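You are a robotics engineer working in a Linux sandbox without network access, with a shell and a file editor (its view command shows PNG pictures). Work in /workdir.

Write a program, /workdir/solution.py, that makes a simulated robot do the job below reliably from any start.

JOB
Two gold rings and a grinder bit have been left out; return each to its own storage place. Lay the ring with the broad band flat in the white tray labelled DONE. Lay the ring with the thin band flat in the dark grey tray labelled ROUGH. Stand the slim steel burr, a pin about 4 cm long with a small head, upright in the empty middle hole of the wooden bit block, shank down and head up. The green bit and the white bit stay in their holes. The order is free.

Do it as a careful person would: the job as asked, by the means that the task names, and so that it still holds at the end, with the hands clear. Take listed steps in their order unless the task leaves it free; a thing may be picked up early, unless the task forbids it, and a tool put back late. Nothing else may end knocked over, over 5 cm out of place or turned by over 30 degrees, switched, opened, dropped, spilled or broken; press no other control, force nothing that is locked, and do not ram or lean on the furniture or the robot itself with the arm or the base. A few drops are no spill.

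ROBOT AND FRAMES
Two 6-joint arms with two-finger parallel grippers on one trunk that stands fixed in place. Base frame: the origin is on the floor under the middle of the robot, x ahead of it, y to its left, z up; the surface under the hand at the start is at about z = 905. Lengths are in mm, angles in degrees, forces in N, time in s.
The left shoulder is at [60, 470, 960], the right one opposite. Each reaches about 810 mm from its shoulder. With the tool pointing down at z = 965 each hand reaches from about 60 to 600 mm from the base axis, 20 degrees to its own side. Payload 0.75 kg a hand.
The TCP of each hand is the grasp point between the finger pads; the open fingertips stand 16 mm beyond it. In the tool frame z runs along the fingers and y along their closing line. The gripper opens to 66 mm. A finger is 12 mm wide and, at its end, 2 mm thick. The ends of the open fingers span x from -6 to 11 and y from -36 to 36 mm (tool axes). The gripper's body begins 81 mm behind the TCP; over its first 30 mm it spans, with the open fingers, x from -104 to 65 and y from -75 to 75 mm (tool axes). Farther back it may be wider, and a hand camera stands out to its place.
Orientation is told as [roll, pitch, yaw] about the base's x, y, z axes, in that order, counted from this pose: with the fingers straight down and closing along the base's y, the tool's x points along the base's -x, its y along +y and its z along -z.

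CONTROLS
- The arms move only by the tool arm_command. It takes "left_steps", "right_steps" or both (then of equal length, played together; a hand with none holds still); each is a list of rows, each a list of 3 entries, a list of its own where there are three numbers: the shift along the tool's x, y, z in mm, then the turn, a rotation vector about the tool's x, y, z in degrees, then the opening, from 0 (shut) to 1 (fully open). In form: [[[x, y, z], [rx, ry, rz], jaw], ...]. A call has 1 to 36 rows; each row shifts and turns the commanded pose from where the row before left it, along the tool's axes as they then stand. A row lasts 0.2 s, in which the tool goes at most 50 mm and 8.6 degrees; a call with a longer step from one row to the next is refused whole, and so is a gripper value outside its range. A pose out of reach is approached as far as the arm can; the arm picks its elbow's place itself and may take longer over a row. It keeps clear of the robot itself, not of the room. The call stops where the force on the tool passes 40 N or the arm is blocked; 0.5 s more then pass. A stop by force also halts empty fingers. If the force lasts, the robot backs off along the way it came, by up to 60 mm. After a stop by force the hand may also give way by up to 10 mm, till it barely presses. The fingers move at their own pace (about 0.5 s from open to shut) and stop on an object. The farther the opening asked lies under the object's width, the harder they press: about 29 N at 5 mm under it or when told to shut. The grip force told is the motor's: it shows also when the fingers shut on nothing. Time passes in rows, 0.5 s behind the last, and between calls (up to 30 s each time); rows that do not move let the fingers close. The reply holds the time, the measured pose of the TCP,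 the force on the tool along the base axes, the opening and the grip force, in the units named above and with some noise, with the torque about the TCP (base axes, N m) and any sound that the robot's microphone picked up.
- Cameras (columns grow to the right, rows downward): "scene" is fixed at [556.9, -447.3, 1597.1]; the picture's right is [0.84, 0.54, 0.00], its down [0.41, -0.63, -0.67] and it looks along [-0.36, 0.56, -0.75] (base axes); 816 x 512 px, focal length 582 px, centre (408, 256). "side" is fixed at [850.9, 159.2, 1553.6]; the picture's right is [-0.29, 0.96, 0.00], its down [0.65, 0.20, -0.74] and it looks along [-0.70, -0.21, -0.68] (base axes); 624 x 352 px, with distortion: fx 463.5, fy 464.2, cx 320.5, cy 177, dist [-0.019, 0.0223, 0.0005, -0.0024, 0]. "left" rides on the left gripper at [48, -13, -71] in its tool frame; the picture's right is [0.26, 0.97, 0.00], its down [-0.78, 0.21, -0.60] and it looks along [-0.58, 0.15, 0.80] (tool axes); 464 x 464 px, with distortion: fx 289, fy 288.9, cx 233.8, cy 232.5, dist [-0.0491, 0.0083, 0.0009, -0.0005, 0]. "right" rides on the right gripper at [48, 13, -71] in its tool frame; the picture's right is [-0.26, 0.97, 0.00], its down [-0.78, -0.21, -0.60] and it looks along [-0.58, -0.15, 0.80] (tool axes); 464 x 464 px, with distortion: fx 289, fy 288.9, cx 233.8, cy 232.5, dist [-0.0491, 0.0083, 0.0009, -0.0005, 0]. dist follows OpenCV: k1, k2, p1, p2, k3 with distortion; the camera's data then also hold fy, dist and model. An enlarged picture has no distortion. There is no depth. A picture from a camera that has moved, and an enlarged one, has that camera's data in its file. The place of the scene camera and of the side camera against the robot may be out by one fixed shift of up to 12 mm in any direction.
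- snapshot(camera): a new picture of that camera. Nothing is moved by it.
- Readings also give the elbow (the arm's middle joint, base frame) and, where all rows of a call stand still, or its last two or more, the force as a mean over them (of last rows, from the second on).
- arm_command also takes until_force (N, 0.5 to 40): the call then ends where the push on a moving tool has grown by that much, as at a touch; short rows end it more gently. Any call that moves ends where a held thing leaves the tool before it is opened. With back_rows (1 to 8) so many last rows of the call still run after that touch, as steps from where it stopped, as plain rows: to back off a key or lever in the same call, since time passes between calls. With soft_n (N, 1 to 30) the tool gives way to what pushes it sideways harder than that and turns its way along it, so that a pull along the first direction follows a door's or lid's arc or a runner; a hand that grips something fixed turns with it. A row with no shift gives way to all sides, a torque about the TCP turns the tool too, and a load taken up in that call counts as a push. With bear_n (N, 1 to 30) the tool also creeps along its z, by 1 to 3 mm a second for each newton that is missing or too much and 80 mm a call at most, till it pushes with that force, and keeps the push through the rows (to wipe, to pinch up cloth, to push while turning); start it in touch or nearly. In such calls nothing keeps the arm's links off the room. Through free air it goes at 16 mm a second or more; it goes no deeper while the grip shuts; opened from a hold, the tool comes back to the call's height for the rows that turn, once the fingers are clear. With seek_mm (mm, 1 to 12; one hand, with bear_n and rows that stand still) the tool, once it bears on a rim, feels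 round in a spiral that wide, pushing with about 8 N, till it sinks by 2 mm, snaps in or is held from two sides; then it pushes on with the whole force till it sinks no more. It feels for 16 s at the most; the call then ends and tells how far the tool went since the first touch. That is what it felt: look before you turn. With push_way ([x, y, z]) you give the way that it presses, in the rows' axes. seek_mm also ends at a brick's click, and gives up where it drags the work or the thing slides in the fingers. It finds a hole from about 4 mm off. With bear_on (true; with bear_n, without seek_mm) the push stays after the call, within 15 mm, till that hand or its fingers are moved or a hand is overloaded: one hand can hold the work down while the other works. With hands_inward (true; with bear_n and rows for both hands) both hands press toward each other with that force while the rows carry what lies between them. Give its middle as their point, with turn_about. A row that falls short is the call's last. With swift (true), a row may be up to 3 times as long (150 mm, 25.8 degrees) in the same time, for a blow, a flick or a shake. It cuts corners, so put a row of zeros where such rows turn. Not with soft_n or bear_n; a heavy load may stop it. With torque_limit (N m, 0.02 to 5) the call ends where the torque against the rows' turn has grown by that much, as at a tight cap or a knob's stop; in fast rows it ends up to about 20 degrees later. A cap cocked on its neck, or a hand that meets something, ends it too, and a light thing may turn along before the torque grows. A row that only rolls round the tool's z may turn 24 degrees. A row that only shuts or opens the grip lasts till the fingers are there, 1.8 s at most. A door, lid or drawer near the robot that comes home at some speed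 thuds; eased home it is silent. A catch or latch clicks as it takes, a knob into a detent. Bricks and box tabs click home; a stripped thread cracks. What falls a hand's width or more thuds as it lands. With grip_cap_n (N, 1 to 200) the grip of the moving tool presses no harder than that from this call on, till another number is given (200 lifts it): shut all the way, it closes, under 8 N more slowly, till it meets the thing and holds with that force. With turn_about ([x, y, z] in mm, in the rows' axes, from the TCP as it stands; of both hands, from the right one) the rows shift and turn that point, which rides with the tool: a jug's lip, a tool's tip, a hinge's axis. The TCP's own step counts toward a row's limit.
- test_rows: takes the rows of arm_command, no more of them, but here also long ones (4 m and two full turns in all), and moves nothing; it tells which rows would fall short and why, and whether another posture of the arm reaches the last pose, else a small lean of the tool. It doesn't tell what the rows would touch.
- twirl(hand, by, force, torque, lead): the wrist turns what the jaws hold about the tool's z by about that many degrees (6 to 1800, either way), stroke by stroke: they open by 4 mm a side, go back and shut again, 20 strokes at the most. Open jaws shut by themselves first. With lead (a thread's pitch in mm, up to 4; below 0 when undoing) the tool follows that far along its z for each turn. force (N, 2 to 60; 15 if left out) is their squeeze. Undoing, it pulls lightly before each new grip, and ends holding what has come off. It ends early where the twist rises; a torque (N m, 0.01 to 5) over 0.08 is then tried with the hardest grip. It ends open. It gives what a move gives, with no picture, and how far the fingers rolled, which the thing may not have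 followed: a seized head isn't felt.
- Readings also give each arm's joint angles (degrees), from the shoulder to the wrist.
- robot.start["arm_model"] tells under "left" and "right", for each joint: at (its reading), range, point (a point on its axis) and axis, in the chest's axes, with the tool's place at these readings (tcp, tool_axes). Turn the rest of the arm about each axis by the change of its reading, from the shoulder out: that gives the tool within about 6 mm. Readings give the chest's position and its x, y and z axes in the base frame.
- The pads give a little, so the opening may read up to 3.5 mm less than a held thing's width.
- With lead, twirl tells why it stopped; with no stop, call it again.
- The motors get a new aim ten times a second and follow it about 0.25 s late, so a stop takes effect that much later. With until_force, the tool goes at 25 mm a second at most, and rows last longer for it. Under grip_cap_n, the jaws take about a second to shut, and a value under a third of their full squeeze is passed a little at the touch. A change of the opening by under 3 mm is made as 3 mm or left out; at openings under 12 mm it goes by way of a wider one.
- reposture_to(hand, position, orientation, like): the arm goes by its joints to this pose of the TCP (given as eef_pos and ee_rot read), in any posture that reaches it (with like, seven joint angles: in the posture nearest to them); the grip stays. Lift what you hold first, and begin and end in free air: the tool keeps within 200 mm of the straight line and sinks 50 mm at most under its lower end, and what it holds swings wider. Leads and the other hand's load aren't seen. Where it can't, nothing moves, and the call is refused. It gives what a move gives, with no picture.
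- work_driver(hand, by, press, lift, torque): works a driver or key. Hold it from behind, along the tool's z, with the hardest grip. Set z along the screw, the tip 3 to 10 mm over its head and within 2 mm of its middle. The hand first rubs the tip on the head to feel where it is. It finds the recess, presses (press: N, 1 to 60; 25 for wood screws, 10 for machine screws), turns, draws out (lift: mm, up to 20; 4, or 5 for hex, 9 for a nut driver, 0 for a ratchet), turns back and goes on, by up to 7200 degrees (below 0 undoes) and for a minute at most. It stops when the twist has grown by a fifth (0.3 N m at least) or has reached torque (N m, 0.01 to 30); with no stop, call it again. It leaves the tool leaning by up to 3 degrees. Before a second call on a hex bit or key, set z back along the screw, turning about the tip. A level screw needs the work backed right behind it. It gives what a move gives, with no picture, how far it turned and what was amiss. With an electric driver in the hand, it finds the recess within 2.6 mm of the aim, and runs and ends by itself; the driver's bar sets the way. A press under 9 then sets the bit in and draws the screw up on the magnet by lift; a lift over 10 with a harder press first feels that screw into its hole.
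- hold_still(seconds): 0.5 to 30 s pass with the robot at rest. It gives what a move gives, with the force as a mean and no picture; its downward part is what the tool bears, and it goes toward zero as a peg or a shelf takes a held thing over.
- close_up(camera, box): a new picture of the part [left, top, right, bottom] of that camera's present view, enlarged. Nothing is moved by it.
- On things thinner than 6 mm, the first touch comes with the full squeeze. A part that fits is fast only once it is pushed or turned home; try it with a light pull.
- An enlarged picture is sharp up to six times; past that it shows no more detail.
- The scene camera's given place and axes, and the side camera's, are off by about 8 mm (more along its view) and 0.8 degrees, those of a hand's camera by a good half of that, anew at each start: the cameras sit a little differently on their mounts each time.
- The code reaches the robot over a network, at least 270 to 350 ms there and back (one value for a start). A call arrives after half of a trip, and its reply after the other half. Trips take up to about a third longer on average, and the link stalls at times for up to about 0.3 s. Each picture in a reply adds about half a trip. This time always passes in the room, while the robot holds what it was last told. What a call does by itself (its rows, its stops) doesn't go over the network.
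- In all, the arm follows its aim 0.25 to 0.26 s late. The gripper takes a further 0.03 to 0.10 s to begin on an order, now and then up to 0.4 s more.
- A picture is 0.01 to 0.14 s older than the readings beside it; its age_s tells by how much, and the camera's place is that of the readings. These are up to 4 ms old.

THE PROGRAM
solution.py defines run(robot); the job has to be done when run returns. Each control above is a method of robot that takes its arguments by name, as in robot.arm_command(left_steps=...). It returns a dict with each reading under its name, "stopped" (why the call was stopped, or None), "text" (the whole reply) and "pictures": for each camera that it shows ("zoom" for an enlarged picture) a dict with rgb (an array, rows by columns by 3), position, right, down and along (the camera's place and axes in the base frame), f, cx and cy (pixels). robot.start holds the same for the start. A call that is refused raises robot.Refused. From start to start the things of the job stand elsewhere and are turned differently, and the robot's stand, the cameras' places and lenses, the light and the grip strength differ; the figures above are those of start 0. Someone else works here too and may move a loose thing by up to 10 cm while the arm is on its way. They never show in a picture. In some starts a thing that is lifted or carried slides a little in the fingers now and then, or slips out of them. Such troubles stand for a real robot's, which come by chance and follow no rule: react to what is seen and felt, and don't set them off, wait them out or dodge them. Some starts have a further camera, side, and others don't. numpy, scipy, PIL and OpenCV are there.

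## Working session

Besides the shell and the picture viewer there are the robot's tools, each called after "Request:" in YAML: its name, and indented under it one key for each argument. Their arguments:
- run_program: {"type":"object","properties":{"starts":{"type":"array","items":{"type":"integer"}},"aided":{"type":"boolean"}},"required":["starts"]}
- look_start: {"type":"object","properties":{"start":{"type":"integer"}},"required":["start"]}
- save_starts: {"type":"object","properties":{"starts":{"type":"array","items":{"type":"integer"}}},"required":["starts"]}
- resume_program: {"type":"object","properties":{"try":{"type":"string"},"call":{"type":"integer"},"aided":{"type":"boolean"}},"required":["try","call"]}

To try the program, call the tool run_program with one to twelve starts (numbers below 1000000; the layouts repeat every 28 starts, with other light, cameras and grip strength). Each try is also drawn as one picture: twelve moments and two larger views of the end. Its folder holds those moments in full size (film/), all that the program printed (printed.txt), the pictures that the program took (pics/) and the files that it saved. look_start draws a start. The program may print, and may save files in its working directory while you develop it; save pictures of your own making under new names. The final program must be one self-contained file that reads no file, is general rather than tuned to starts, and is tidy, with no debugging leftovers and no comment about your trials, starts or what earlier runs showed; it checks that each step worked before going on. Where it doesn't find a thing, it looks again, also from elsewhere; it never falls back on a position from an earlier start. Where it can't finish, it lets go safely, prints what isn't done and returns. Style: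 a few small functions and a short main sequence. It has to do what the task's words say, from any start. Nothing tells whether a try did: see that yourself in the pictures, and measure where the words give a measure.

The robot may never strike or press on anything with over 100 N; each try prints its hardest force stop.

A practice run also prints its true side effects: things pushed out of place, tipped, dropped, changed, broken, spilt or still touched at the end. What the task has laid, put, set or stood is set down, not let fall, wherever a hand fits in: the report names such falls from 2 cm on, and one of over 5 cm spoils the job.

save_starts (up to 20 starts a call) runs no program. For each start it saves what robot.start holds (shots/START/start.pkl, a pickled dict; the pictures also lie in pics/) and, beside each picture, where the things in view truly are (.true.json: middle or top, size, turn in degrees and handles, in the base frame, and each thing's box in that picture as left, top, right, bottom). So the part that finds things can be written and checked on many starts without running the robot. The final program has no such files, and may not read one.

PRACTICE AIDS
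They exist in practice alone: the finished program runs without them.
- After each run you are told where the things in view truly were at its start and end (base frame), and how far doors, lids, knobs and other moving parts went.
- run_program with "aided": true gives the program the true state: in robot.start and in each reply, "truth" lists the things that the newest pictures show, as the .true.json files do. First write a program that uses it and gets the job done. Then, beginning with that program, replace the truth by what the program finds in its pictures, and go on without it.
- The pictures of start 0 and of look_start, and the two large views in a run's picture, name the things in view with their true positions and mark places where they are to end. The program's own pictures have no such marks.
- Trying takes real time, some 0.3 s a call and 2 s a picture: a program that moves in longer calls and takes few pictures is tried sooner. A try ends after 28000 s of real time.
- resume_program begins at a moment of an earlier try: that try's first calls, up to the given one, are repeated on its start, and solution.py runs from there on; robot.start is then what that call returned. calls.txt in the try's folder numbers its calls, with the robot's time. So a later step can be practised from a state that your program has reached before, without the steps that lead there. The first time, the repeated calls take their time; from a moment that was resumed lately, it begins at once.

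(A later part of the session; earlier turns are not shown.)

Request:
run_program:
  starts: [1200,1201,1202,1203,1204,1205,1206,1207,1208,1209,1210,1211]
  aided: false

```text
start 1200: the program ran to its end; ended at 2227 s after 991 calls; force stops 0; side effects: none; picture: runs/028_start1200/film.png
truly, at the start (base frame, mm): broad cast ring middle [305.0, 89.0, 908.0], turned -13.0 degrees; white ring tray top [418.0, 236.0, 908.0], turned -127.0 degrees; rough ring middle [393.0, 31.0, 907.0], turned 79.0 degrees; grey ring tray top [462.0, 49.0, 908.0], turned -85.0 degrees; steel burr bit middle [389.0, -50.0, 908.0], turned 90.0 degrees; bit block middle hole top [496.0, -103.0, 915.0], turned -99.0 degrees; white ring tray middle [418.0, 236.0, 913.0], turned -127.0 degrees; white felt bob middle [491.0, -133.0, 935.0], turned -99.0 degrees; green rubber point middle [499.0, -74.0, 936.0], turned -99.0 degrees; grey ring tray middle [462.0, 49.0, 913.0], turned -85.0 degrees; wooden bit block middle [496.0, -103.0, 915.0], turned -99.0 degrees; wooden ring stick middle [568.0, 110.0, 916.0], turned 94.0 degrees; blow gun trigger middle [572.0, -163.0, 914.0], turned to -0.0 degrees (shut 0.0, open 14.0); blue blow gun middle [596.0, -135.0, 914.0], turned 90.0 degrees; yellow polishing cloth middle [652.0, 252.0, 906.0], its own corners [[740.0, 168.0, 906.0], [736.0, 335.0, 907.0], [569.0, 333.0, 908.0], [572.0, 167.0, 906.0]], 100% lying open; red rouge bar middle [650.0, 40.0, 916.0], turned 100.0 degrees
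truly, at the end (base frame, mm): broad cast ring middle [411.0, 234.0, 912.0], turned 13.0 degrees; white ring tray top [416.0, 232.0, 908.0], turned -127.0 degrees; rough ring middle [455.0, 53.0, 911.0], turned 34.0 degrees; grey ring tray top [459.0, 46.0, 908.0], turned -84.0 degrees; steel burr bit middle [568.0, -82.0, 907.0], turned -75.0 degrees; bit block middle hole top [496.0, -103.0, 915.0], turned -99.0 degrees; white ring tray middle [416.0, 232.0, 913.0], turned -127.0 degrees; white felt bob middle [491.0, -133.0, 935.0], turned -99.0 degrees; red air cock middle [608.0, -470.0, 967.0], turned to 90.0 degrees (shut 0.0, open 90.0); wooden bit block middle [496.0, -103.0, 915.0], turned -99.0 degrees; bench scale tare button middle [584.0, 575.0, 924.0], slid to -0.0 (shut 0.0, open 2.0); green rubber point middle [499.0, -74.0, 936.0], turned -99.0 degrees; blow gun trigger middle [572.0, -163.0, 914.0], turned to -0.0 degrees (shut 0.0, open 14.0); grey ring tray middle [459.0, 46.0, 913.0], turned -84.0 degrees; blue blow gun middle [596.0, -135.0, 914.0], turned 90.0 degrees; cotton polishing mop middle [610.0, -656.0, 1020.0], turned to 0.0 degrees (shut 0.0, open 360.0)
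truly, parts that move: blow gun trigger turns from 0 (shut) to 14 (open) degrees: -0 at the start, -0 to -0 on the way, -0 at the end; bench scale tare button slides from 0 (shut) to 2 (open) mm: -0 at the start, -0 to -0 on the way, -0 at the end; red air cock turns from 0 (shut) to 90 (open) degrees: 90 at the start, 90 to 90 on the way, 90 at the end; cotton polishing mop turns from 0 (shut) to 360 (open) degrees: 0 at the start, 0 to 0 on the way, 0 at the end; press ram slides from 0 (shut) to 42 (open) mm: 0 at the start, 0 to 0 on the way, 0 at the end
Note: what was taken for the white tray is the grey tray.
Note: what was taken for the broad ring is the thin ring.
Note: the right arm stopped in row 4 (right hand): the held thing left the tool; the commanded pose is now the measured one.
Note: the burr is nowhere to be seen.
Note: the burr is nowhere to be seen.
Note: the burr is nowhere to be seen.
Note: the burr is nowhere to be seen.
Note: the burr is nowhere to be seen.
Note: the burr is nowhere to be seen.
Note: the burr is nowhere to be seen.
Note: the burr is nowhere to be seen.
Note: the burr is nowhere to be seen.
Note: the burr is nowhere to be seen.
Not done: the burr standing in the block.

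start 1201: the program ran to its end; ended at 430 s after 245 calls; force stops 0; side effects: none; picture: runs/028_start1201/film.png
truly, at the start (base frame, mm): broad cast ring middle [339.0, 75.0, 908.0], turned -76.0 degrees; white ring tray top [322.0, 284.0, 908.0], turned 30.0 degrees; rough ring middle [291.0, -23.0, 907.0], turned -66.0 degrees; grey ring tray top [436.0, -28.0, 908.0], turned 90.0 degrees; steel burr bit middle [339.0, -100.0, 908.0], turned 90.0 degrees; bit block middle hole top [355.0, -279.0, 915.0], turned 21.0 degrees; green rubber point middle [328.0, -290.0, 936.0], turned 21.0 degrees; white felt bob middle [383.0, -268.0, 935.0], turned 21.0 degrees; wooden bit block middle [355.0, -279.0, 915.0], turned 21.0 degrees; white ring tray middle [322.0, 284.0, 913.0], turned 30.0 degrees; grey ring tray middle [436.0, -28.0, 913.0], turned 90.0 degrees; blow gun trigger middle [522.0, -213.0, 914.0], turned to -0.0 degrees (shut 0.0, open 14.0); blue blow gun middle [546.0, -185.0, 914.0], turned 90.0 degrees; wooden ring stick middle [518.0, 60.0, 916.0], turned 94.0 degrees; red rouge bar middle [600.0, -10.0, 916.0], turned 100.0 degrees; blue blow gun hose middle [618.0, -298.0, 910.0]
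truly, at the end (base frame, mm): broad cast ring middle [318.0, 281.0, 912.0], turned -51.0 degrees; white ring tray top [320.0, 280.0, 908.0], turned 30.0 degrees; rough ring middle [410.0, -49.0, 911.0], turned -82.0 degrees; grey ring tray top [434.0, -24.0, 908.0], turned 90.0 degrees; steel burr bit middle [355.0, -278.0, 934.0], turned 155.0 degrees; bit block middle hole top [355.0, -279.0, 915.0], turned 21.0 degrees; green rubber point middle [328.0, -290.0, 936.0], turned 21.0 degrees; white ring tray middle [320.0, 280.0, 913.0], turned 30.0 degrees; white felt bob middle [383.0, -268.0, 935.0], turned 21.0 degrees; wooden bit block middle [355.0, -279.0, 915.0], turned 21.0 degrees; red air cock middle [558.0, -520.0, 967.0], turned to 90.0 degrees (shut 0.0, open 90.0); blow gun trigger middle [522.0, -213.0, 914.0], turned to -0.0 degrees (shut 0.0, open 14.0); blue blow gun middle [546.0, -185.0, 914.0], turned 90.0 degrees; blue blow gun hose middle [618.0, -298.0, 910.0]; yellow polishing cloth middle [602.0, 202.0, 906.0], its own corners [[690.0, 118.0, 906.0], [686.0, 285.0, 907.0], [519.0, 283.0, 908.0], [522.0, 117.0, 906.0]], 100% lying open; grey ring tray middle [434.0, -24.0, 913.0], turned 90.0 degrees
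truly, parts that move: blow gun trigger turns from 0 (shut) to 14 (open) degrees: -0 at the start, -0 to -0 on the way, -0 at the end; red air cock turns from 0 (shut) to 90 (open) degrees: 90 at the start, 90 to 90 on the way, 90 at the end; bench scale tare button slides from 0 (shut) to 2 (open) mm: -0 at the start, -0 to -0 on the way, -0 at the end; press ram slides from 0 (shut) to 42 (open) mm: 0 at the start, 0 to 0 on the way, 0 at the end

start 1202: the program ran to its end; ended at 520 s after 315 calls; force stops 0; side effects: none; picture: runs/028_start1202/film.png
truly, at the start (base frame, mm): broad cast ring middle [319.0, 65.0, 908.0], turned 109.0 degrees; white ring tray top [292.0, 224.0, 908.0], turned -29.0 degrees; rough ring middle [232.0, 25.0, 907.0], turned -83.0 degrees; grey ring tray top [411.0, 1.0, 908.0], turned -82.0 degrees; steel burr bit middle [339.0, -100.0, 908.0], turned 90.0 degrees; bit block middle hole top [310.0, -219.0, 915.0], turned 107.0 degrees; white felt bob middle [301.0, -190.0, 935.0], turned 107.0 degrees; green rubber point middle [320.0, -246.0, 936.0], turned 107.0 degrees; wooden bit block middle [310.0, -219.0, 915.0], turned 107.0 degrees; white ring tray middle [292.0, 224.0, 913.0], turned -29.0 degrees; grey ring tray middle [411.0, 1.0, 913.0], turned -82.0 degrees; wooden ring stick middle [518.0, 60.0, 916.0], turned 94.0 degrees; blow gun trigger middle [522.0, -213.0, 914.0], turned to -0.0 degrees (shut 0.0, open 14.0); blue blow gun middle [546.0, -185.0, 914.0], turned 90.0 degrees; red rouge bar middle [600.0, -10.0, 916.0], turned 100.0 degrees; yellow polishing cloth middle [602.0, 203.0, 906.0], its own corners [[690.0, 118.0, 906.0], [686.0, 286.0, 907.0], [519.0, 284.0, 908.0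], [522.0, 117.0, 906.0]], 100% lying open
truly, at the end (base frame, mm): broad cast ring middle [295.0, 232.0, 912.0], turned 108.0 degrees; white ring tray top [295.0, 227.0, 908.0], turned -29.0 degrees; rough ring middle [410.0, 5.0, 911.0], turned -105.0 degrees; grey ring tray top [408.0, 4.0, 908.0], turned -82.0 degrees; steel burr bit middle [311.0, -216.0, 934.0], turned 82.0 degrees; bit block middle hole top [312.0, -217.0, 915.0], turned 107.0 degrees; green rubber point middle [322.0, -245.0, 936.0], turned 107.0 degrees; white ring tray middle [295.0, 227.0, 913.0], turned -29.0 degrees; wooden bit block middle [312.0, -217.0, 915.0], turned 107.0 degrees; white felt bob middle [303.0, -189.0, 935.0], turned 107.0 degrees; red air cock middle [558.0, -520.0, 967.0], turned to 90.0 degrees (shut 0.0, open 90.0); blow gun trigger middle [522.0, -213.0, 914.0], turned to -0.0 degrees (shut 0.0, open 14.0); blue blow gun middle [546.0, -185.0, 914.0], turned 90.0 degrees; blue blow gun hose middle [618.0, -298.0, 910.0]; yellow polishing cloth middle [602.0, 203.0, 906.0], its own corners [[690.0, 118.0, 906.0], [686.0, 286.0, 907.0], [519.0, 284.0, 908.0], [522.0, 117.0, 906.0]], 100% lying open; grey ring tray middle [408.0, 4.0, 913.0], turned -82.0 degrees
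truly, parts that move: blow gun trigger turns from 0 (shut) to 14 (open) degrees: -0 at the start, -0 to -0 on the way, -0 at the end; red air cock turns from 0 (shut) to 90 (open) degrees: 90 at the start, 90 to 90 on the way, 90 at the end; bench scale tare button slides from 0 (shut) to 2 (open) mm: -0 at the start, -0 to -0 on the way, -0 at the end; cotton polishing mop turns from 0 (shut) to 360 (open) degrees: 0 at the start, 0 to 0 on the way, 0 at the end
Note: what was taken for the white tray is the grey tray.

start 1203: the program ran to its end; ended at 456 s after 261 calls; force stops 0; side effects: none; picture: runs/028_start1203/film.png
truly, at the start (base frame, mm): broad cast ring middle [297.0, 163.0, 908.0], turned -171.0 degrees; white ring tray top [394.0, 271.0, 908.0], turned 40.0 degrees; rough ring middle [386.0, 124.0, 907.0], turned 98.0 degrees; grey ring tray top [411.0, -16.0, 908.0], turned -177.0 degrees; steel burr bit middle [339.0, -100.0, 908.0], turned 90.0 degrees; bit block middle hole top [376.0, -265.0, 915.0], turned -28.0 degrees; white ring tray middle [394.0, 271.0, 913.0], turned 40.0 degrees; green rubber point middle [350.0, -252.0, 936.0], turned -28.0 degrees; grey ring tray middle [411.0, -16.0, 913.0], turned -177.0 degrees; white felt bob middle [402.0, -279.0, 935.0], turned -28.0 degrees; wooden bit block middle [376.0, -265.0, 915.0], turned -28.0 degrees; wooden ring stick middle [518.0, 60.0, 916.0], turned 94.0 degrees; blow gun trigger middle [522.0, -213.0, 914.0], turned to -0.0 degrees (shut 0.0, open 14.0); yellow polishing cloth middle [602.0, 202.0, 906.0], its own corners [[690.0, 118.0, 906.0], [686.0, 285.0, 907.0], [519.0, 283.0, 908.0], [522.0, 117.0, 906.0]], 100% lying open; blue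 blow gun middle [546.0, -185.0, 914.0], turned 90.0 degrees; red rouge bar middle [600.0, -10.0, 916.0], turned 100.0 degrees
truly, at the end (base frame, mm): broad cast ring middle [386.0, 266.0, 912.0], turned -167.0 degrees; white ring tray top [392.0, 267.0, 908.0], turned 40.0 degrees; rough ring middle [393.0, -19.0, 911.0], turned 69.0 degrees; grey ring tray top [408.0, -17.0, 908.0], turned -177.0 degrees; steel burr bit middle [376.0, -265.0, 934.0], turned 48.0 degrees; bit block middle hole top [376.0, -265.0, 915.0], turned -28.0 degrees; green rubber point middle [350.0, -252.0, 936.0], turned -28.0 degrees; white felt bob middle [403.0, -279.0, 935.0], turned -28.0 degrees; wooden bit block middle [376.0, -265.0, 915.0], turned -28.0 degrees; white ring tray middle [392.0, 267.0, 913.0], turned 40.0 degrees; red air cock middle [558.0, -520.0, 967.0], turned to 90.0 degrees (shut 0.0, open 90.0); blow gun trigger middle [522.0, -213.0, 914.0], turned to -0.0 degrees (shut 0.0, open 14.0); blue blow gun middle [546.0, -185.0, 914.0], turned 90.0 degrees; blue blow gun hose middle [618.0, -298.0, 910.0]; yellow polishing cloth middle [602.0, 202.0, 906.0], its own corners [[690.0, 118.0, 906.0], [686.0, 285.0, 907.0], [519.0, 283.0, 908.0], [522.0, 117.0, 906.0]], 100% lying open; grey ring tray middle [408.0, -17.0, 913.0], turned -177.0 degrees
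truly, parts that move: blow gun trigger turns from 0 (shut) to 14 (open) degrees: -0 at the start, -0 to -0 on the way, -0 at the end; red air cock turns from 0 (shut) to 90 (open) degrees: 90 at the start, 90 to 90 on the way, 90 at the end; bench scale tare button slides from 0 (shut) to 2 (open) mm: -0 at the start, -0 to -0 on the way, -0 at the end; press ram slides from 0 (shut) to 42 (open) mm: 0 at the start, 0 to 0 on the way, 0 at the end
Note: what was taken for the white tray is the grey tray.
Note: what was taken for the broad ring is the thin ring.

start 1204: the program ran to its end; ended at 488 s after 284 calls; force stops 0; side effects: none; picture: runs/028_start1204/film.png
truly, at the start (base frame, mm): broad cast ring middle [262.0, 132.0, 908.0], turned 68.0 degrees; white ring tray top [378.0, 236.0, 908.0], turned -33.0 degrees; rough ring middle [304.0, 18.0, 907.0], turned -85.0 degrees; grey ring tray top [414.0, 20.0, 908.0], turned -82.0 degrees; steel burr bit middle [339.0, -100.0, 908.0], turned 90.0 degrees; bit block middle hole top [443.0, -192.0, 915.0], turned -136.0 degrees; white ring tray middle [378.0, 236.0, 913.0], turned -33.0 degrees; white felt bob middle [421.0, -213.0, 935.0], turned -137.0 degrees; green rubber point middle [463.0, -171.0, 936.0], turned -136.0 degrees; wooden bit block middle [443.0, -192.0, 915.0], turned -136.0 degrees; grey ring tray middle [414.0, 20.0, 913.0], turned -82.0 degrees; wooden ring stick middle [518.0, 60.0, 916.0], turned 94.0 degrees; blow gun trigger middle [522.0, -213.0, 914.0], turned to -0.0 degrees (shut 0.0, open 14.0); blue blow gun middle [546.0, -185.0, 914.0], turned 90.0 degrees; yellow polishing cloth middle [602.0, 202.0, 906.0], its own corners [[690.0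, 118.0, 906.0], [686.0, 285.0, 907.0], [519.0, 283.0, 908.0], [522.0, 117.0, 906.0]], 100% lying open; red rouge bar middle [600.0, -10.0, 916.0], turned 100.0 degrees
truly, at the end (base frame, mm): broad cast ring middle [378.0, 242.0, 912.0], turned 98.0 degrees; white ring tray top [380.0, 239.0, 908.0], turned -33.0 degrees; rough ring middle [411.0, 39.0, 911.0], turned -75.0 degrees; grey ring tray top [415.0, 21.0, 908.0], turned -82.0 degrees; steel burr bit middle [442.0, -192.0, 934.0], turned -11.0 degrees; bit block middle hole top [443.0, -192.0, 915.0], turned -136.0 degrees; white ring tray middle [380.0, 239.0, 913.0], turned -33.0 degrees; white felt bob middle [421.0, -213.0, 935.0], turned -136.0 degrees; wooden bit block middle [443.0, -192.0, 915.0], turned -136.0 degrees; green rubber point middle [463.0, -171.0, 936.0], turned -136.0 degrees; red air cock middle [558.0, -520.0, 967.0], turned to 90.0 degrees (shut 0.0, open 90.0); bench scale tare button middle [534.0, 525.0, 924.0], slid to -0.0 (shut 0.0, open 2.0); blow gun trigger middle [522.0, -213.0, 914.0], turned to -0.0 degrees (shut 0.0, open 14.0); blue blow gun middle [546.0, -185.0, 914.0], turned 90.0 degrees; blue blow gun hose middle [618.0, -298.0, 910.0]; yellow polishing cloth middle [602.0, 202.0, 906.0], its own corners [[690.0, 118.0, 906.0], [686.0, 285.0, 907.0], [519.0, 283.0, 908.0], [522.0, 117.0, 906.0]], 100% lying open
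truly, parts that move: blow gun trigger turns from 0 (shut) to 14 (open) degrees: -0 at the start, -0 to -0 on the way, -0 at the end; red air cock turns from 0 (shut) to 90 (open) degrees: 90 at the start, 90 to 90 on the way, 90 at the end; bench scale tare button slides from 0 (shut) to 2 (open) mm: -0 at the start, -0 to -0 on the way, -0 at the end
Note: what was taken for the white tray is the grey tray.
Note: what was taken for the broad ring is the thin ring.

start 1205: the program ran to its end; ended at 385 s after 226 calls; force stops 0; side effects: none; picture: runs/028_start1205/film.png
truly, at the start (base frame, mm): broad cast ring middle [233.0, 83.0, 908.0], turned -42.0 degrees; white ring tray top [419.0, 315.0, 908.0], turned 101.0 degrees; rough ring middle [271.0, 9.0, 907.0], turned -3.0 degrees; grey ring tray top [440.0, 0.0, 908.0], turned 90.0 degrees; steel burr bit middle [339.0, -100.0, 908.0], turned 90.0 degrees; bit block middle hole top [343.0, -234.0, 915.0], turned -113.0 degrees; green rubber point middle [353.0, -207.0, 936.0], turned -113.0 degrees; white felt bob middle [331.0, -262.0, 935.0], turned -113.0 degrees; wooden bit block middle [343.0, -234.0, 915.0], turned -113.0 degrees; white ring tray middle [419.0, 315.0, 913.0], turned 101.0 degrees; grey ring tray middle [440.0, 0.0, 913.0], turned 90.0 degrees; wooden ring stick middle [518.0, 60.0, 916.0], turned 94.0 degrees; blow gun trigger middle [522.0, -213.0, 914.0], turned to -0.0 degrees (shut 0.0, open 14.0); blue blow gun middle [546.0, -185.0, 914.0], turned 90.0 degrees; yellow polishing cloth middle [602.0, 202.0, 906.0], its own corners [[690.0, 118.0, 906.0], [686.0, 285.0, 907.0], [519.0, 283.0, 908.0], [522.0, 117.0, 906.0]], 100% lying open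; red rouge bar middle [600.0, -10.0, 916.0], turned 100.0 degrees
truly, at the end (base frame, mm): broad cast ring middle [413.0, 311.0, 912.0], turned -5.0 degrees; white ring tray top [418.0, 312.0, 908.0], turned 101.0 degrees; rough ring middle [439.0, 14.0, 911.0], turned 6.0 degrees; grey ring tray top [437.0, -3.0, 908.0], turned 90.0 degrees; steel burr bit middle [343.0, -234.0, 934.0], turned 54.0 degrees; bit block middle hole top [343.0, -234.0, 915.0], turned -113.0 degrees; white felt bob middle [332.0, -262.0, 935.0], turned -113.0 degrees; wooden bit block middle [343.0, -234.0, 915.0], turned -113.0 degrees; green rubber point middle [354.0, -207.0, 936.0], turned -113.0 degrees; white ring tray middle [418.0, 312.0, 913.0], turned 101.0 degrees; red air cock middle [558.0, -520.0, 967.0], turned to 90.0 degrees (shut 0.0, open 90.0); bench scale tare button middle [534.0, 525.0, 924.0], slid to -0.0 (shut 0.0, open 2.0); blow gun trigger middle [522.0, -213.0, 914.0], turned to -0.0 degrees (shut 0.0, open 14.0); blue blow gun middle [546.0, -185.0, 914.0], turned 90.0 degrees; blue blow gun hose middle [618.0, -298.0, 910.0]; yellow polishing cloth middle [602.0, 202.0, 906.0], its own corners [[690.0, 118.0, 906.0], [686.0, 285.0, 907.0], [519.0, 283.0, 908.0], [522.0, 117.0, 906.0]], 100% lying open
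truly, parts that move: blow gun trigger turns from 0 (shut) to 14 (open) degrees: -0 at the start, -0 to -0 on the way, -0 at the end; red air cock turns from 0 (shut) to 90 (open) degrees: 90 at the start, 90 to 90 on the way, 90 at the end; bench scale tare button slides from 0 (shut) to 2 (open) mm: -0 at the start, -0 to -0 on the way, -0 at the end; press ram slides from 0 (shut) to 42 (open) mm: 0 at the start, 0 to 0 on the way, 0 at the end
Note: what was taken for the white tray is the grey tray.
Note: what was taken for the broad ring is the thin ring.

start 1206: the program ran to its end; ended at 484 s after 291 calls; force stops 0; side effects: none; picture: runs/028_start1206/film.png
truly, at the start (base frame, mm): broad cast ring middle [287.0, 134.0, 908.0], turned -30.0 degrees; white ring tray top [487.0, 205.0, 908.0], turned -76.0 degrees; rough ring middle [289.0, 19.0, 907.0], turned -142.0 degrees; grey ring tray top [424.0, -54.0, 908.0], turned 31.0 degrees; steel burr bit middle [389.0, -150.0, 908.0], turned 90.0 degrees; bit block middle hole top [501.0, -272.0, 915.0], turned -170.0 degrees; white felt bob middle [472.0, -277.0, 935.0], turned -170.0 degrees; grey ring tray middle [424.0, -54.0, 913.0], turned 31.0 degrees; wooden bit block middle [501.0, -272.0, 915.0], turned -170.0 degrees; green rubber point middle [530.0, -266.0, 936.0], turned -170.0 degrees; white ring tray middle [487.0, 205.0, 913.0], turned -76.0 degrees; blow gun trigger middle [572.0, -263.0, 914.0], turned to -0.0 degrees (shut 0.0, open 14.0); blue blow gun middle [596.0, -235.0, 914.0], turned 90.0 degrees; wooden ring stick middle [568.0, 10.0, 916.0], turned 94.0 degrees; red rouge bar middle [650.0, -60.0, 916.0], turned 100.0 degrees; yellow polishing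 cloth middle [652.0, 153.0, 906.0], its own corners [[740.0, 68.0, 906.0], [736.0, 236.0, 907.0], [569.0, 234.0, 908.0], [572.0, 67.0, 906.0]], 100% lying open
truly, at the end (base frame, mm): broad cast ring middle [484.0, 203.0, 912.0], turned 0.0 degrees; white ring tray top [485.0, 201.0, 908.0], turned -76.0 degrees; rough ring middle [426.0, -58.0, 911.0], turned -155.0 degrees; grey ring tray top [428.0, -52.0, 908.0], turned 30.0 degrees; steel burr bit middle [502.0, -273.0, 934.0], turned 104.0 degrees; bit block middle hole top [500.0, -271.0, 915.0], turned -170.0 degrees; white felt bob middle [471.0, -276.0, 935.0], turned -170.0 degrees; wooden bit block middle [500.0, -271.0, 915.0], turned -170.0 degrees; green rubber point middle [529.0, -266.0, 936.0], turned -170.0 degrees; white ring tray middle [485.0, 201.0, 913.0], turned -76.0 degrees; bench scale tare button middle [584.0, 475.0, 924.0], slid to -0.0 (shut 0.0, open 2.0); blow gun trigger middle [572.0, -263.0, 914.0], turned to -0.0 degrees (shut 0.0, open 14.0); blue blow gun middle [596.0, -235.0, 914.0], turned 90.0 degrees; grey ring tray middle [428.0, -52.0, 913.0], turned 30.0 degrees; red air cock middle [608.0, -570.0, 967.0], turned to 90.0 degrees (shut 0.0, open 90.0); lot card middle [430.0, 710.0, 905.0], turned -94.0 degrees
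truly, parts that move: blow gun trigger turns from 0 (shut) to 14 (open) degrees: -0 at the start, -0 to -0 on the way, -0 at the end; red air cock turns from 0 (shut) to 90 (open) degrees: 90 at the start, 90 to 90 on the way, 90 at the end; bench scale tare button slides from 0 (shut) to 2 (open) mm: -0 at the start, -0 to -0 on the way, -0 at the end; press ram slides from 0 (shut) to 42 (open) mm: 0 at the start, 0 to 0 on the way, 0 at the end
Note: what was taken for the white tray is the grey tray.
Note: what was taken for the broad ring is the thin ring.

start 1207: the program ran to its end; ended at 469 s after 274 calls; force stops 0; side effects: none; picture: runs/028_start1207/film.png
truly, at the start (base frame, mm): broad cast ring middle [277.0, 172.0, 908.0], turned 135.0 degrees; white ring tray top [394.0, 268.0, 908.0], turned 50.0 degrees; rough ring middle [293.0, 96.0, 907.0], turned -40.0 degrees; grey ring tray top [402.0, 56.0, 908.0], turned -70.0 degrees; steel burr bit middle [339.0, -50.0, 908.0], turned 90.0 degrees; bit block middle hole top [443.0, -194.0, 915.0], turned -20.0 degrees; white ring tray middle [394.0, 268.0, 913.0], turned 50.0 degrees; green rubber point middle [416.0, -185.0, 936.0], turned -20.0 degrees; grey ring tray middle [402.0, 56.0, 913.0], turned -70.0 degrees; wooden bit block middle [443.0, -194.0, 915.0], turned -20.0 degrees; white felt bob middle [471.0, -204.0, 935.0], turned -20.0 degrees; wooden ring stick middle [518.0, 110.0, 916.0], turned 94.0 degrees; blow gun trigger middle [522.0, -163.0, 914.0], turned to -0.0 degrees (shut 0.0, open 14.0); yellow polishing cloth middle [602.0, 253.0, 906.0], its own corners [[690.0, 168.0, 906.0], [686.0, 336.0, 907.0], [519.0, 334.0, 908.0], [522.0,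 167.0, 906.0]], 100% lying open; blue blow gun middle [546.0, -135.0, 914.0], turned 90.0 degrees; red rouge bar middle [600.0, 40.0, 916.0], turned 100.0 degrees
truly, at the end (base frame, mm): broad cast ring middle [385.0, 266.0, 912.0], turned 161.0 degrees; white ring tray top [392.0, 265.0, 908.0], turned 50.0 degrees; rough ring middle [399.0, 54.0, 911.0], turned -32.0 degrees; grey ring tray top [399.0, 54.0, 908.0], turned -70.0 degrees; steel burr bit middle [444.0, -193.0, 934.0], turned 106.0 degrees; bit block middle hole top [443.0, -193.0, 915.0], turned -20.0 degrees; white ring tray middle [392.0, 265.0, 913.0], turned 50.0 degrees; green rubber point middle [415.0, -184.0, 936.0], turned -20.0 degrees; white felt bob middle [471.0, -204.0, 935.0], turned -20.0 degrees; wooden bit block middle [443.0, -193.0, 915.0], turned -20.0 degrees; red air cock middle [558.0, -470.0, 967.0], turned to 90.0 degrees (shut 0.0, open 90.0); blow gun trigger middle [522.0, -163.0, 914.0], turned to -0.0 degrees (shut 0.0, open 14.0); blue blow gun middle [546.0, -135.0, 914.0], turned 90.0 degrees; grey ring tray middle [399.0, 54.0, 913.0], turned -70.0 degrees; yellow polishing cloth middle [602.0, 253.0, 906.0], its own corners [[690.0, 168.0, 906.0], [686.0, 336.0, 907.0], [519.0, 334.0, 908.0], [522.0, 167.0, 906.0]], 100% lying open; cotton polishing mop middle [560.0, -655.0, 1020.0], turned to 0.0 degrees (shut 0.0, open 360.0)
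truly, parts that move: blow gun trigger turns from 0 (shut) to 14 (open) degrees: -0 at the start, -0 to -0 on the way, -0 at the end; red air cock turns from 0 (shut) to 90 (open) degrees: 90 at the start, 90 to 90 on the way, 90 at the end; press ram slides from 0 (shut) to 42 (open) mm: 0 at the start, 0 to 0 on the way, 0 at the end; cotton polishing mop turns from 0 (shut) to 360 (open) degrees: 0 at the start, 0 to 0 on the way, 0 at the end; bench scale tare button slides from 0 (shut) to 2 (open) mm: -0 at the start, -0 to -0 on the way, -0 at the end
Note: what was taken for the white tray is the grey tray.

start 1208: the program ran to its end; ended at 458 s after 262 calls; force stops 0; side effects: none; picture: runs/028_start1208/film.png
truly, at the start (base frame, mm): broad cast ring middle [348.0, 95.0, 908.0], turned -103.0 degrees; white ring tray top [352.0, 249.0, 908.0], turned 132.0 degrees; rough ring middle [336.0, -53.0, 907.0], turned -91.0 degrees; grey ring tray top [432.0, 7.0, 908.0], turned 2.0 degrees; steel burr bit middle [389.0, -100.0, 908.0], turned 90.0 degrees; bit block middle hole top [366.0, -191.0, 915.0], turned 107.0 degrees; white felt bob middle [357.0, -162.0, 935.0], turned 107.0 degrees; green rubber point middle [375.0, -218.0, 936.0], turned 107.0 degrees; wooden bit block middle [366.0, -191.0, 915.0], turned 107.0 degrees; white ring tray middle [352.0, 249.0, 913.0], turned 132.0 degrees; grey ring tray middle [432.0, 7.0, 913.0], turned 2.0 degrees; wooden ring stick middle [568.0, 60.0, 916.0], turned 94.0 degrees; blow gun trigger middle [572.0, -213.0, 914.0], turned to -0.0 degrees (shut 0.0, open 14.0); blue blow gun middle [596.0, -185.0, 914.0], turned 90.0 degrees; yellow polishing cloth middle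 [652.0, 202.0, 906.0], its own corners [[740.0, 118.0, 906.0], [736.0, 285.0, 907.0], [569.0, 283.0, 908.0], [572.0, 117.0, 906.0]], 100% lying open; red rouge bar middle [650.0, -10.0, 916.0], turned 100.0 degrees
truly, at the end (base frame, mm): broad cast ring middle [354.0, 255.0, 912.0], turned -81.0 degrees; white ring tray top [355.0, 253.0, 908.0], turned 132.0 degrees; rough ring middle [434.0, 9.0, 911.0], turned -111.0 degrees; grey ring tray top [436.0, 10.0, 908.0], turned 2.0 degrees; steel burr bit middle [367.0, -190.0, 934.0], turned 148.0 degrees; bit block middle hole top [366.0, -191.0, 915.0], turned 107.0 degrees; white ring tray middle [355.0, 253.0, 913.0], turned 132.0 degrees; green rubber point middle [375.0, -218.0, 936.0], turned 107.0 degrees; wooden bit block middle [366.0, -191.0, 915.0], turned 107.0 degrees; white felt bob middle [357.0, -162.0, 935.0], turned 107.0 degrees; red air cock middle [608.0, -520.0, 967.0], turned to 90.0 degrees (shut 0.0, open 90.0); blow gun trigger middle [572.0, -213.0, 914.0], turned to -0.0 degrees (shut 0.0, open 14.0); blue blow gun middle [596.0, -185.0, 914.0], turned 90.0 degrees
truly, parts that move: blow gun trigger turns from 0 (shut) to 14 (open) degrees: -0 at the start, -0 to -0 on the way, -0 at the end; red air cock turns from 0 (shut) to 90 (open) degrees: 90 at the start, 90 to 90 on the way, 90 at the end; bench scale tare button slides from 0 (shut) to 2 (open) mm: -0 at the start, -0 to -0 on the way, -0 at the end
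Note: what was taken for the white tray is the grey tray.
Note: what was taken for the broad ring is the thin ring.

start 1209: the program ran to its end; ended at 404 s after 227 calls; force stops 0; side effects: none; picture: runs/028_start1209/film.png
truly, at the start (base frame, mm): broad cast ring middle [271.0, 76.0, 908.0], turned 84.0 degrees; white ring tray top [402.0, 178.0, 908.0], turned 20.0 degrees; rough ring middle [239.0, -37.0, 907.0], turned -100.0 degrees; grey ring tray top [364.0, -43.0, 908.0], turned -81.0 degrees; steel burr bit middle [339.0, -150.0, 908.0], turned 90.0 degrees; bit block middle hole top [285.0, -253.0, 915.0], turned 123.0 degrees; white felt bob middle [269.0, -228.0, 935.0], turned 123.0 degrees; green rubber point middle [302.0, -277.0, 936.0], turned 123.0 degrees; wooden bit block middle [285.0, -253.0, 915.0], turned 123.0 degrees; grey ring tray middle [364.0, -43.0, 913.0], turned -81.0 degrees; white ring tray middle [402.0, 178.0, 913.0], turned 20.0 degrees; blow gun trigger middle [522.0, -263.0, 914.0], turned to -0.0 degrees (shut 0.0, open 14.0); blue blow gun middle [546.0, -235.0, 914.0], turned 90.0 degrees; wooden ring stick middle [518.0, 10.0, 916.0], turned 94.0 degrees; red rouge bar middle [600.0, -60.0, 916.0], turned 100.0 degrees; yellow polishing cloth middle [602.0, 152.0, 906.0], its own corners [[690.0, 68.0, 906.0], [686.0, 235.0, 907.0], [519.0, 233.0, 908.0], [522.0, 67.0, 906.0]], 100% lying open
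truly, at the end (base frame, mm): broad cast ring middle [386.0, 185.0, 912.0], turned 90.0 degrees; white ring tray top [399.0, 175.0, 908.0], turned 20.0 degrees; rough ring middle [362.0, -41.0, 911.0], turned -126.0 degrees; grey ring tray top [364.0, -42.0, 908.0], turned -81.0 degrees; steel burr bit middle [288.0, -254.0, 934.0], turned 103.0 degrees; bit block middle hole top [287.0, -253.0, 915.0], turned 123.0 degrees; green rubber point middle [303.0, -277.0, 936.0], turned 123.0 degrees; white felt bob middle [270.0, -228.0, 935.0], turned 123.0 degrees; wooden bit block middle [287.0, -253.0, 915.0], turned 123.0 degrees; white ring tray middle [399.0, 175.0, 913.0], turned 20.0 degrees; blow gun trigger middle [522.0, -263.0, 914.0], turned to -0.0 degrees (shut 0.0, open 14.0); bench scale tare button middle [534.0, 475.0, 924.0], slid to -0.0 (shut 0.0, open 2.0); blue blow gun middle [546.0, -235.0, 914.0], turned 90.0 degrees; red air cock middle [558.0, -570.0, 967.0], turned to 90.0 degrees (shut 0.0, open 90.0); grey ring tray middle [364.0, -42.0, 913.0], turned -81.0 degrees; blue blow gun hose middle [618.0, -348.0, 910.0]
truly, parts that move: blow gun trigger turns from 0 (shut) to 14 (open) degrees: -0 at the start, -0 to -0 on the way, -0 at the end; red air cock turns from 0 (shut) to 90 (open) degrees: 90 at the start, 90 to 90 on the way, 90 at the end; bench scale tare button slides from 0 (shut) to 2 (open) mm: -0 at the start, -0 to -0 on the way, -0 at the end
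Note: what was taken for the white tray is the grey tray.

start 1210: the program ran to its end; ended at 524 s after 299 calls; force stops 0; side effects: none; picture: runs/028_start1210/film.png
truly, at the start (base frame, mm): broad cast ring middle [342.0, 54.0, 908.0], turned -52.0 degrees; white ring tray top [354.0, 338.0, 908.0], turned -147.0 degrees; rough ring middle [320.0, 6.0, 907.0], turned 119.0 degrees; grey ring tray top [440.0, 50.0, 908.0], turned 90.0 degrees; steel burr bit middle [339.0, -50.0, 908.0], turned 90.0 degrees; bit block middle hole top [452.0, -168.0, 915.0], turned 142.0 degrees; white felt bob middle [428.0, -149.0, 935.0], turned 142.0 degrees; white ring tray middle [354.0, 338.0, 913.0], turned -147.0 degrees; wooden bit block middle [452.0, -168.0, 915.0], turned 142.0 degrees; green rubber point middle [475.0, -185.0, 936.0], turned 142.0 degrees; grey ring tray middle [440.0, 50.0, 913.0], turned 90.0 degrees; wooden ring stick middle [518.0, 110.0, 916.0], turned 94.0 degrees; blow gun trigger middle [522.0, -163.0, 914.0], turned to -0.0 degrees (shut 0.0, open 14.0); blue blow gun middle [546.0, -135.0, 914.0], turned 90.0 degrees; yellow polishing cloth middle [602.0, 252.0, 906.0], its own corners [[690.0, 168.0, 906.0], [686.0, 335.0, 907.0], [519.0, 333.0, 908.0], [522.0, 167.0, 906.0]], 100% lying open; red rouge bar middle [600.0, 40.0, 916.0], turned 100.0 degrees
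truly, at the end (base frame, mm): broad cast ring middle [354.0, 341.0, 912.0], turned -23.0 degrees; white ring tray top [357.0, 341.0, 908.0], turned -147.0 degrees; rough ring middle [442.0, 50.0, 911.0], turned 132.0 degrees; grey ring tray top [441.0, 50.0, 908.0], turned 90.0 degrees; steel burr bit middle [451.0, -169.0, 934.0], turned 8.0 degrees; bit block middle hole top [452.0, -169.0, 915.0], turned 142.0 degrees; white ring tray middle [357.0, 341.0, 913.0], turned -147.0 degrees; white felt bob middle [428.0, -150.0, 935.0], turned 142.0 degrees; green rubber point middle [475.0, -186.0, 936.0], turned 142.0 degrees; wooden bit block middle [452.0, -169.0, 915.0], turned 142.0 degrees; red air cock middle [558.0, -470.0, 967.0], turned to 90.0 degrees (shut 0.0, open 90.0); blow gun trigger middle [522.0, -163.0, 914.0], turned to -0.0 degrees (shut 0.0, open 14.0); blue blow gun middle [546.0, -135.0, 914.0], turned 90.0 degrees; yellow polishing cloth middle [602.0, 252.0, 906.0], its own corners [[690.0, 168.0, 906.0], [686.0, 335.0, 907.0], [519.0, 333.0, 908.0], [522.0, 167.0, 906.0]], 100% lying open; vice jaw middle [232.0, -770.0, 975.0], slid to -0.0 (shut 0.0, open 80.0); cotton polishing mop middle [560.0, -656.0, 1020.0], turned to 0.0 degrees (shut 0.0, open 360.0)
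truly, parts that move: blow gun trigger turns from 0 (shut) to 14 (open) degrees: -0 at the start, -0 to -0 on the way, -0 at the end; red air cock turns from 0 (shut) to 90 (open) degrees: 90 at the start, 90 to 90 on the way, 90 at the end; vice jaw slides from 0 (shut) to 80 (open) mm: -0 at the start, -0 to -0 on the way, -0 at the end; press ram slides from 0 (shut) to 42 (open) mm: 0 at the start, 0 to 0 on the way, 0 at the end; cotton polishing mop turns from 0 (shut) to 360 (open) degrees: 0 at the start, 0 to 0 on the way, 0 at the end
Note: what was taken for the broad ring is the thin ring.

start 1211: the program ran to its end; ended at 376 s after 212 calls; force stops 0; side effects: none; picture: runs/028_start1211/film.png
truly, at the start (base frame, mm): broad cast ring middle [274.0, 124.0, 908.0], turned -82.0 degrees; white ring tray top [403.0, 293.0, 908.0], turned 138.0 degrees; rough ring middle [364.0, -15.0, 907.0], turned -164.0 degrees; grey ring tray top [440.0, 0.0, 908.0], turned 90.0 degrees; steel burr bit middle [339.0, -100.0, 908.0], turned 90.0 degrees; bit block middle hole top [314.0, -254.0, 915.0], turned 33.0 degrees; white felt bob middle [339.0, -238.0, 935.0], turned 33.0 degrees; green rubber point middle [290.0, -271.0, 936.0], turned 33.0 degrees; wooden bit block middle [314.0, -254.0, 915.0], turned 33.0 degrees; white ring tray middle [403.0, 293.0, 913.0], turned 138.0 degrees; grey ring tray middle [440.0, 0.0, 913.0], turned 90.0 degrees; wooden ring stick middle [518.0, 60.0, 916.0], turned 94.0 degrees; blow gun trigger middle [522.0, -213.0, 914.0], turned to -0.0 degrees (shut 0.0, open 14.0); blue blow gun middle [546.0, -185.0, 914.0], turned 90.0 degrees; yellow polishing cloth middle [602.0, 202.0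, 906.0], its own corners [[690.0, 118.0, 906.0], [686.0, 285.0, 907.0], [519.0, 283.0, 908.0], [522.0, 117.0, 906.0]], 100% lying open; red rouge bar middle [600.0, -10.0, 916.0], turned 100.0 degrees
truly, at the end (base frame, mm): broad cast ring middle [406.0, 296.0, 912.0], turned -47.0 degrees; white ring tray top [405.0, 296.0, 908.0], turned 138.0 degrees; rough ring middle [442.0, 16.0, 911.0], turned 160.0 degrees; grey ring tray top [440.0, 0.0, 908.0], turned 90.0 degrees; steel burr bit middle [315.0, -253.0, 934.0], turned -139.0 degrees; bit block middle hole top [313.0, -253.0, 915.0], turned 33.0 degrees; green rubber point middle [290.0, -269.0, 935.0], turned 33.0 degrees; white felt bob middle [339.0, -236.0, 935.0], turned 33.0 degrees; wooden bit block middle [313.0, -253.0, 915.0], turned 33.0 degrees; white ring tray middle [405.0, 296.0, 913.0], turned 138.0 degrees; red air cock middle [558.0, -520.0, 967.0], turned to 90.0 degrees (shut 0.0, open 90.0); blow gun trigger middle [522.0, -213.0, 914.0], turned to -0.0 degrees (shut 0.0, open 14.0); blue blow gun middle [546.0, -185.0, 914.0], turned 90.0 degrees; blue blow gun hose middle [618.0, -298.0, 910.0]; yellow polishing cloth middle [602.0, 202.0, 906.0], its own corners [[690.0, 118.0, 906.0], [686.0, 285.0, 907.0], [519.0, 283.0, 908.0], [522.0, 117.0, 906.0]], 100% lying open; lot card middle [380.0, 760.0, 905.0], turned -94.0 degrees
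truly, parts that move: blow gun trigger turns from 0 (shut) to 14 (open) degrees: -0 at the start, -0 to -0 on the way, -0 at the end; red air cock turns from 0 (shut) to 90 (open) degrees: 90 at the start, 90 to 90 on the way, 90 at the end; bench scale tare button slides from 0 (shut) to 2 (open) mm: -0 at the start, -0 to -0 on the way, -0 at the end; press ram slides from 0 (shut) to 42 (open) mm: 0 at the start, 0 to 0 on the way, 0 at the end
Note: what was taken for the white tray is the grey tray.
Note: what was taken for the broad ring is the thin ring.
```

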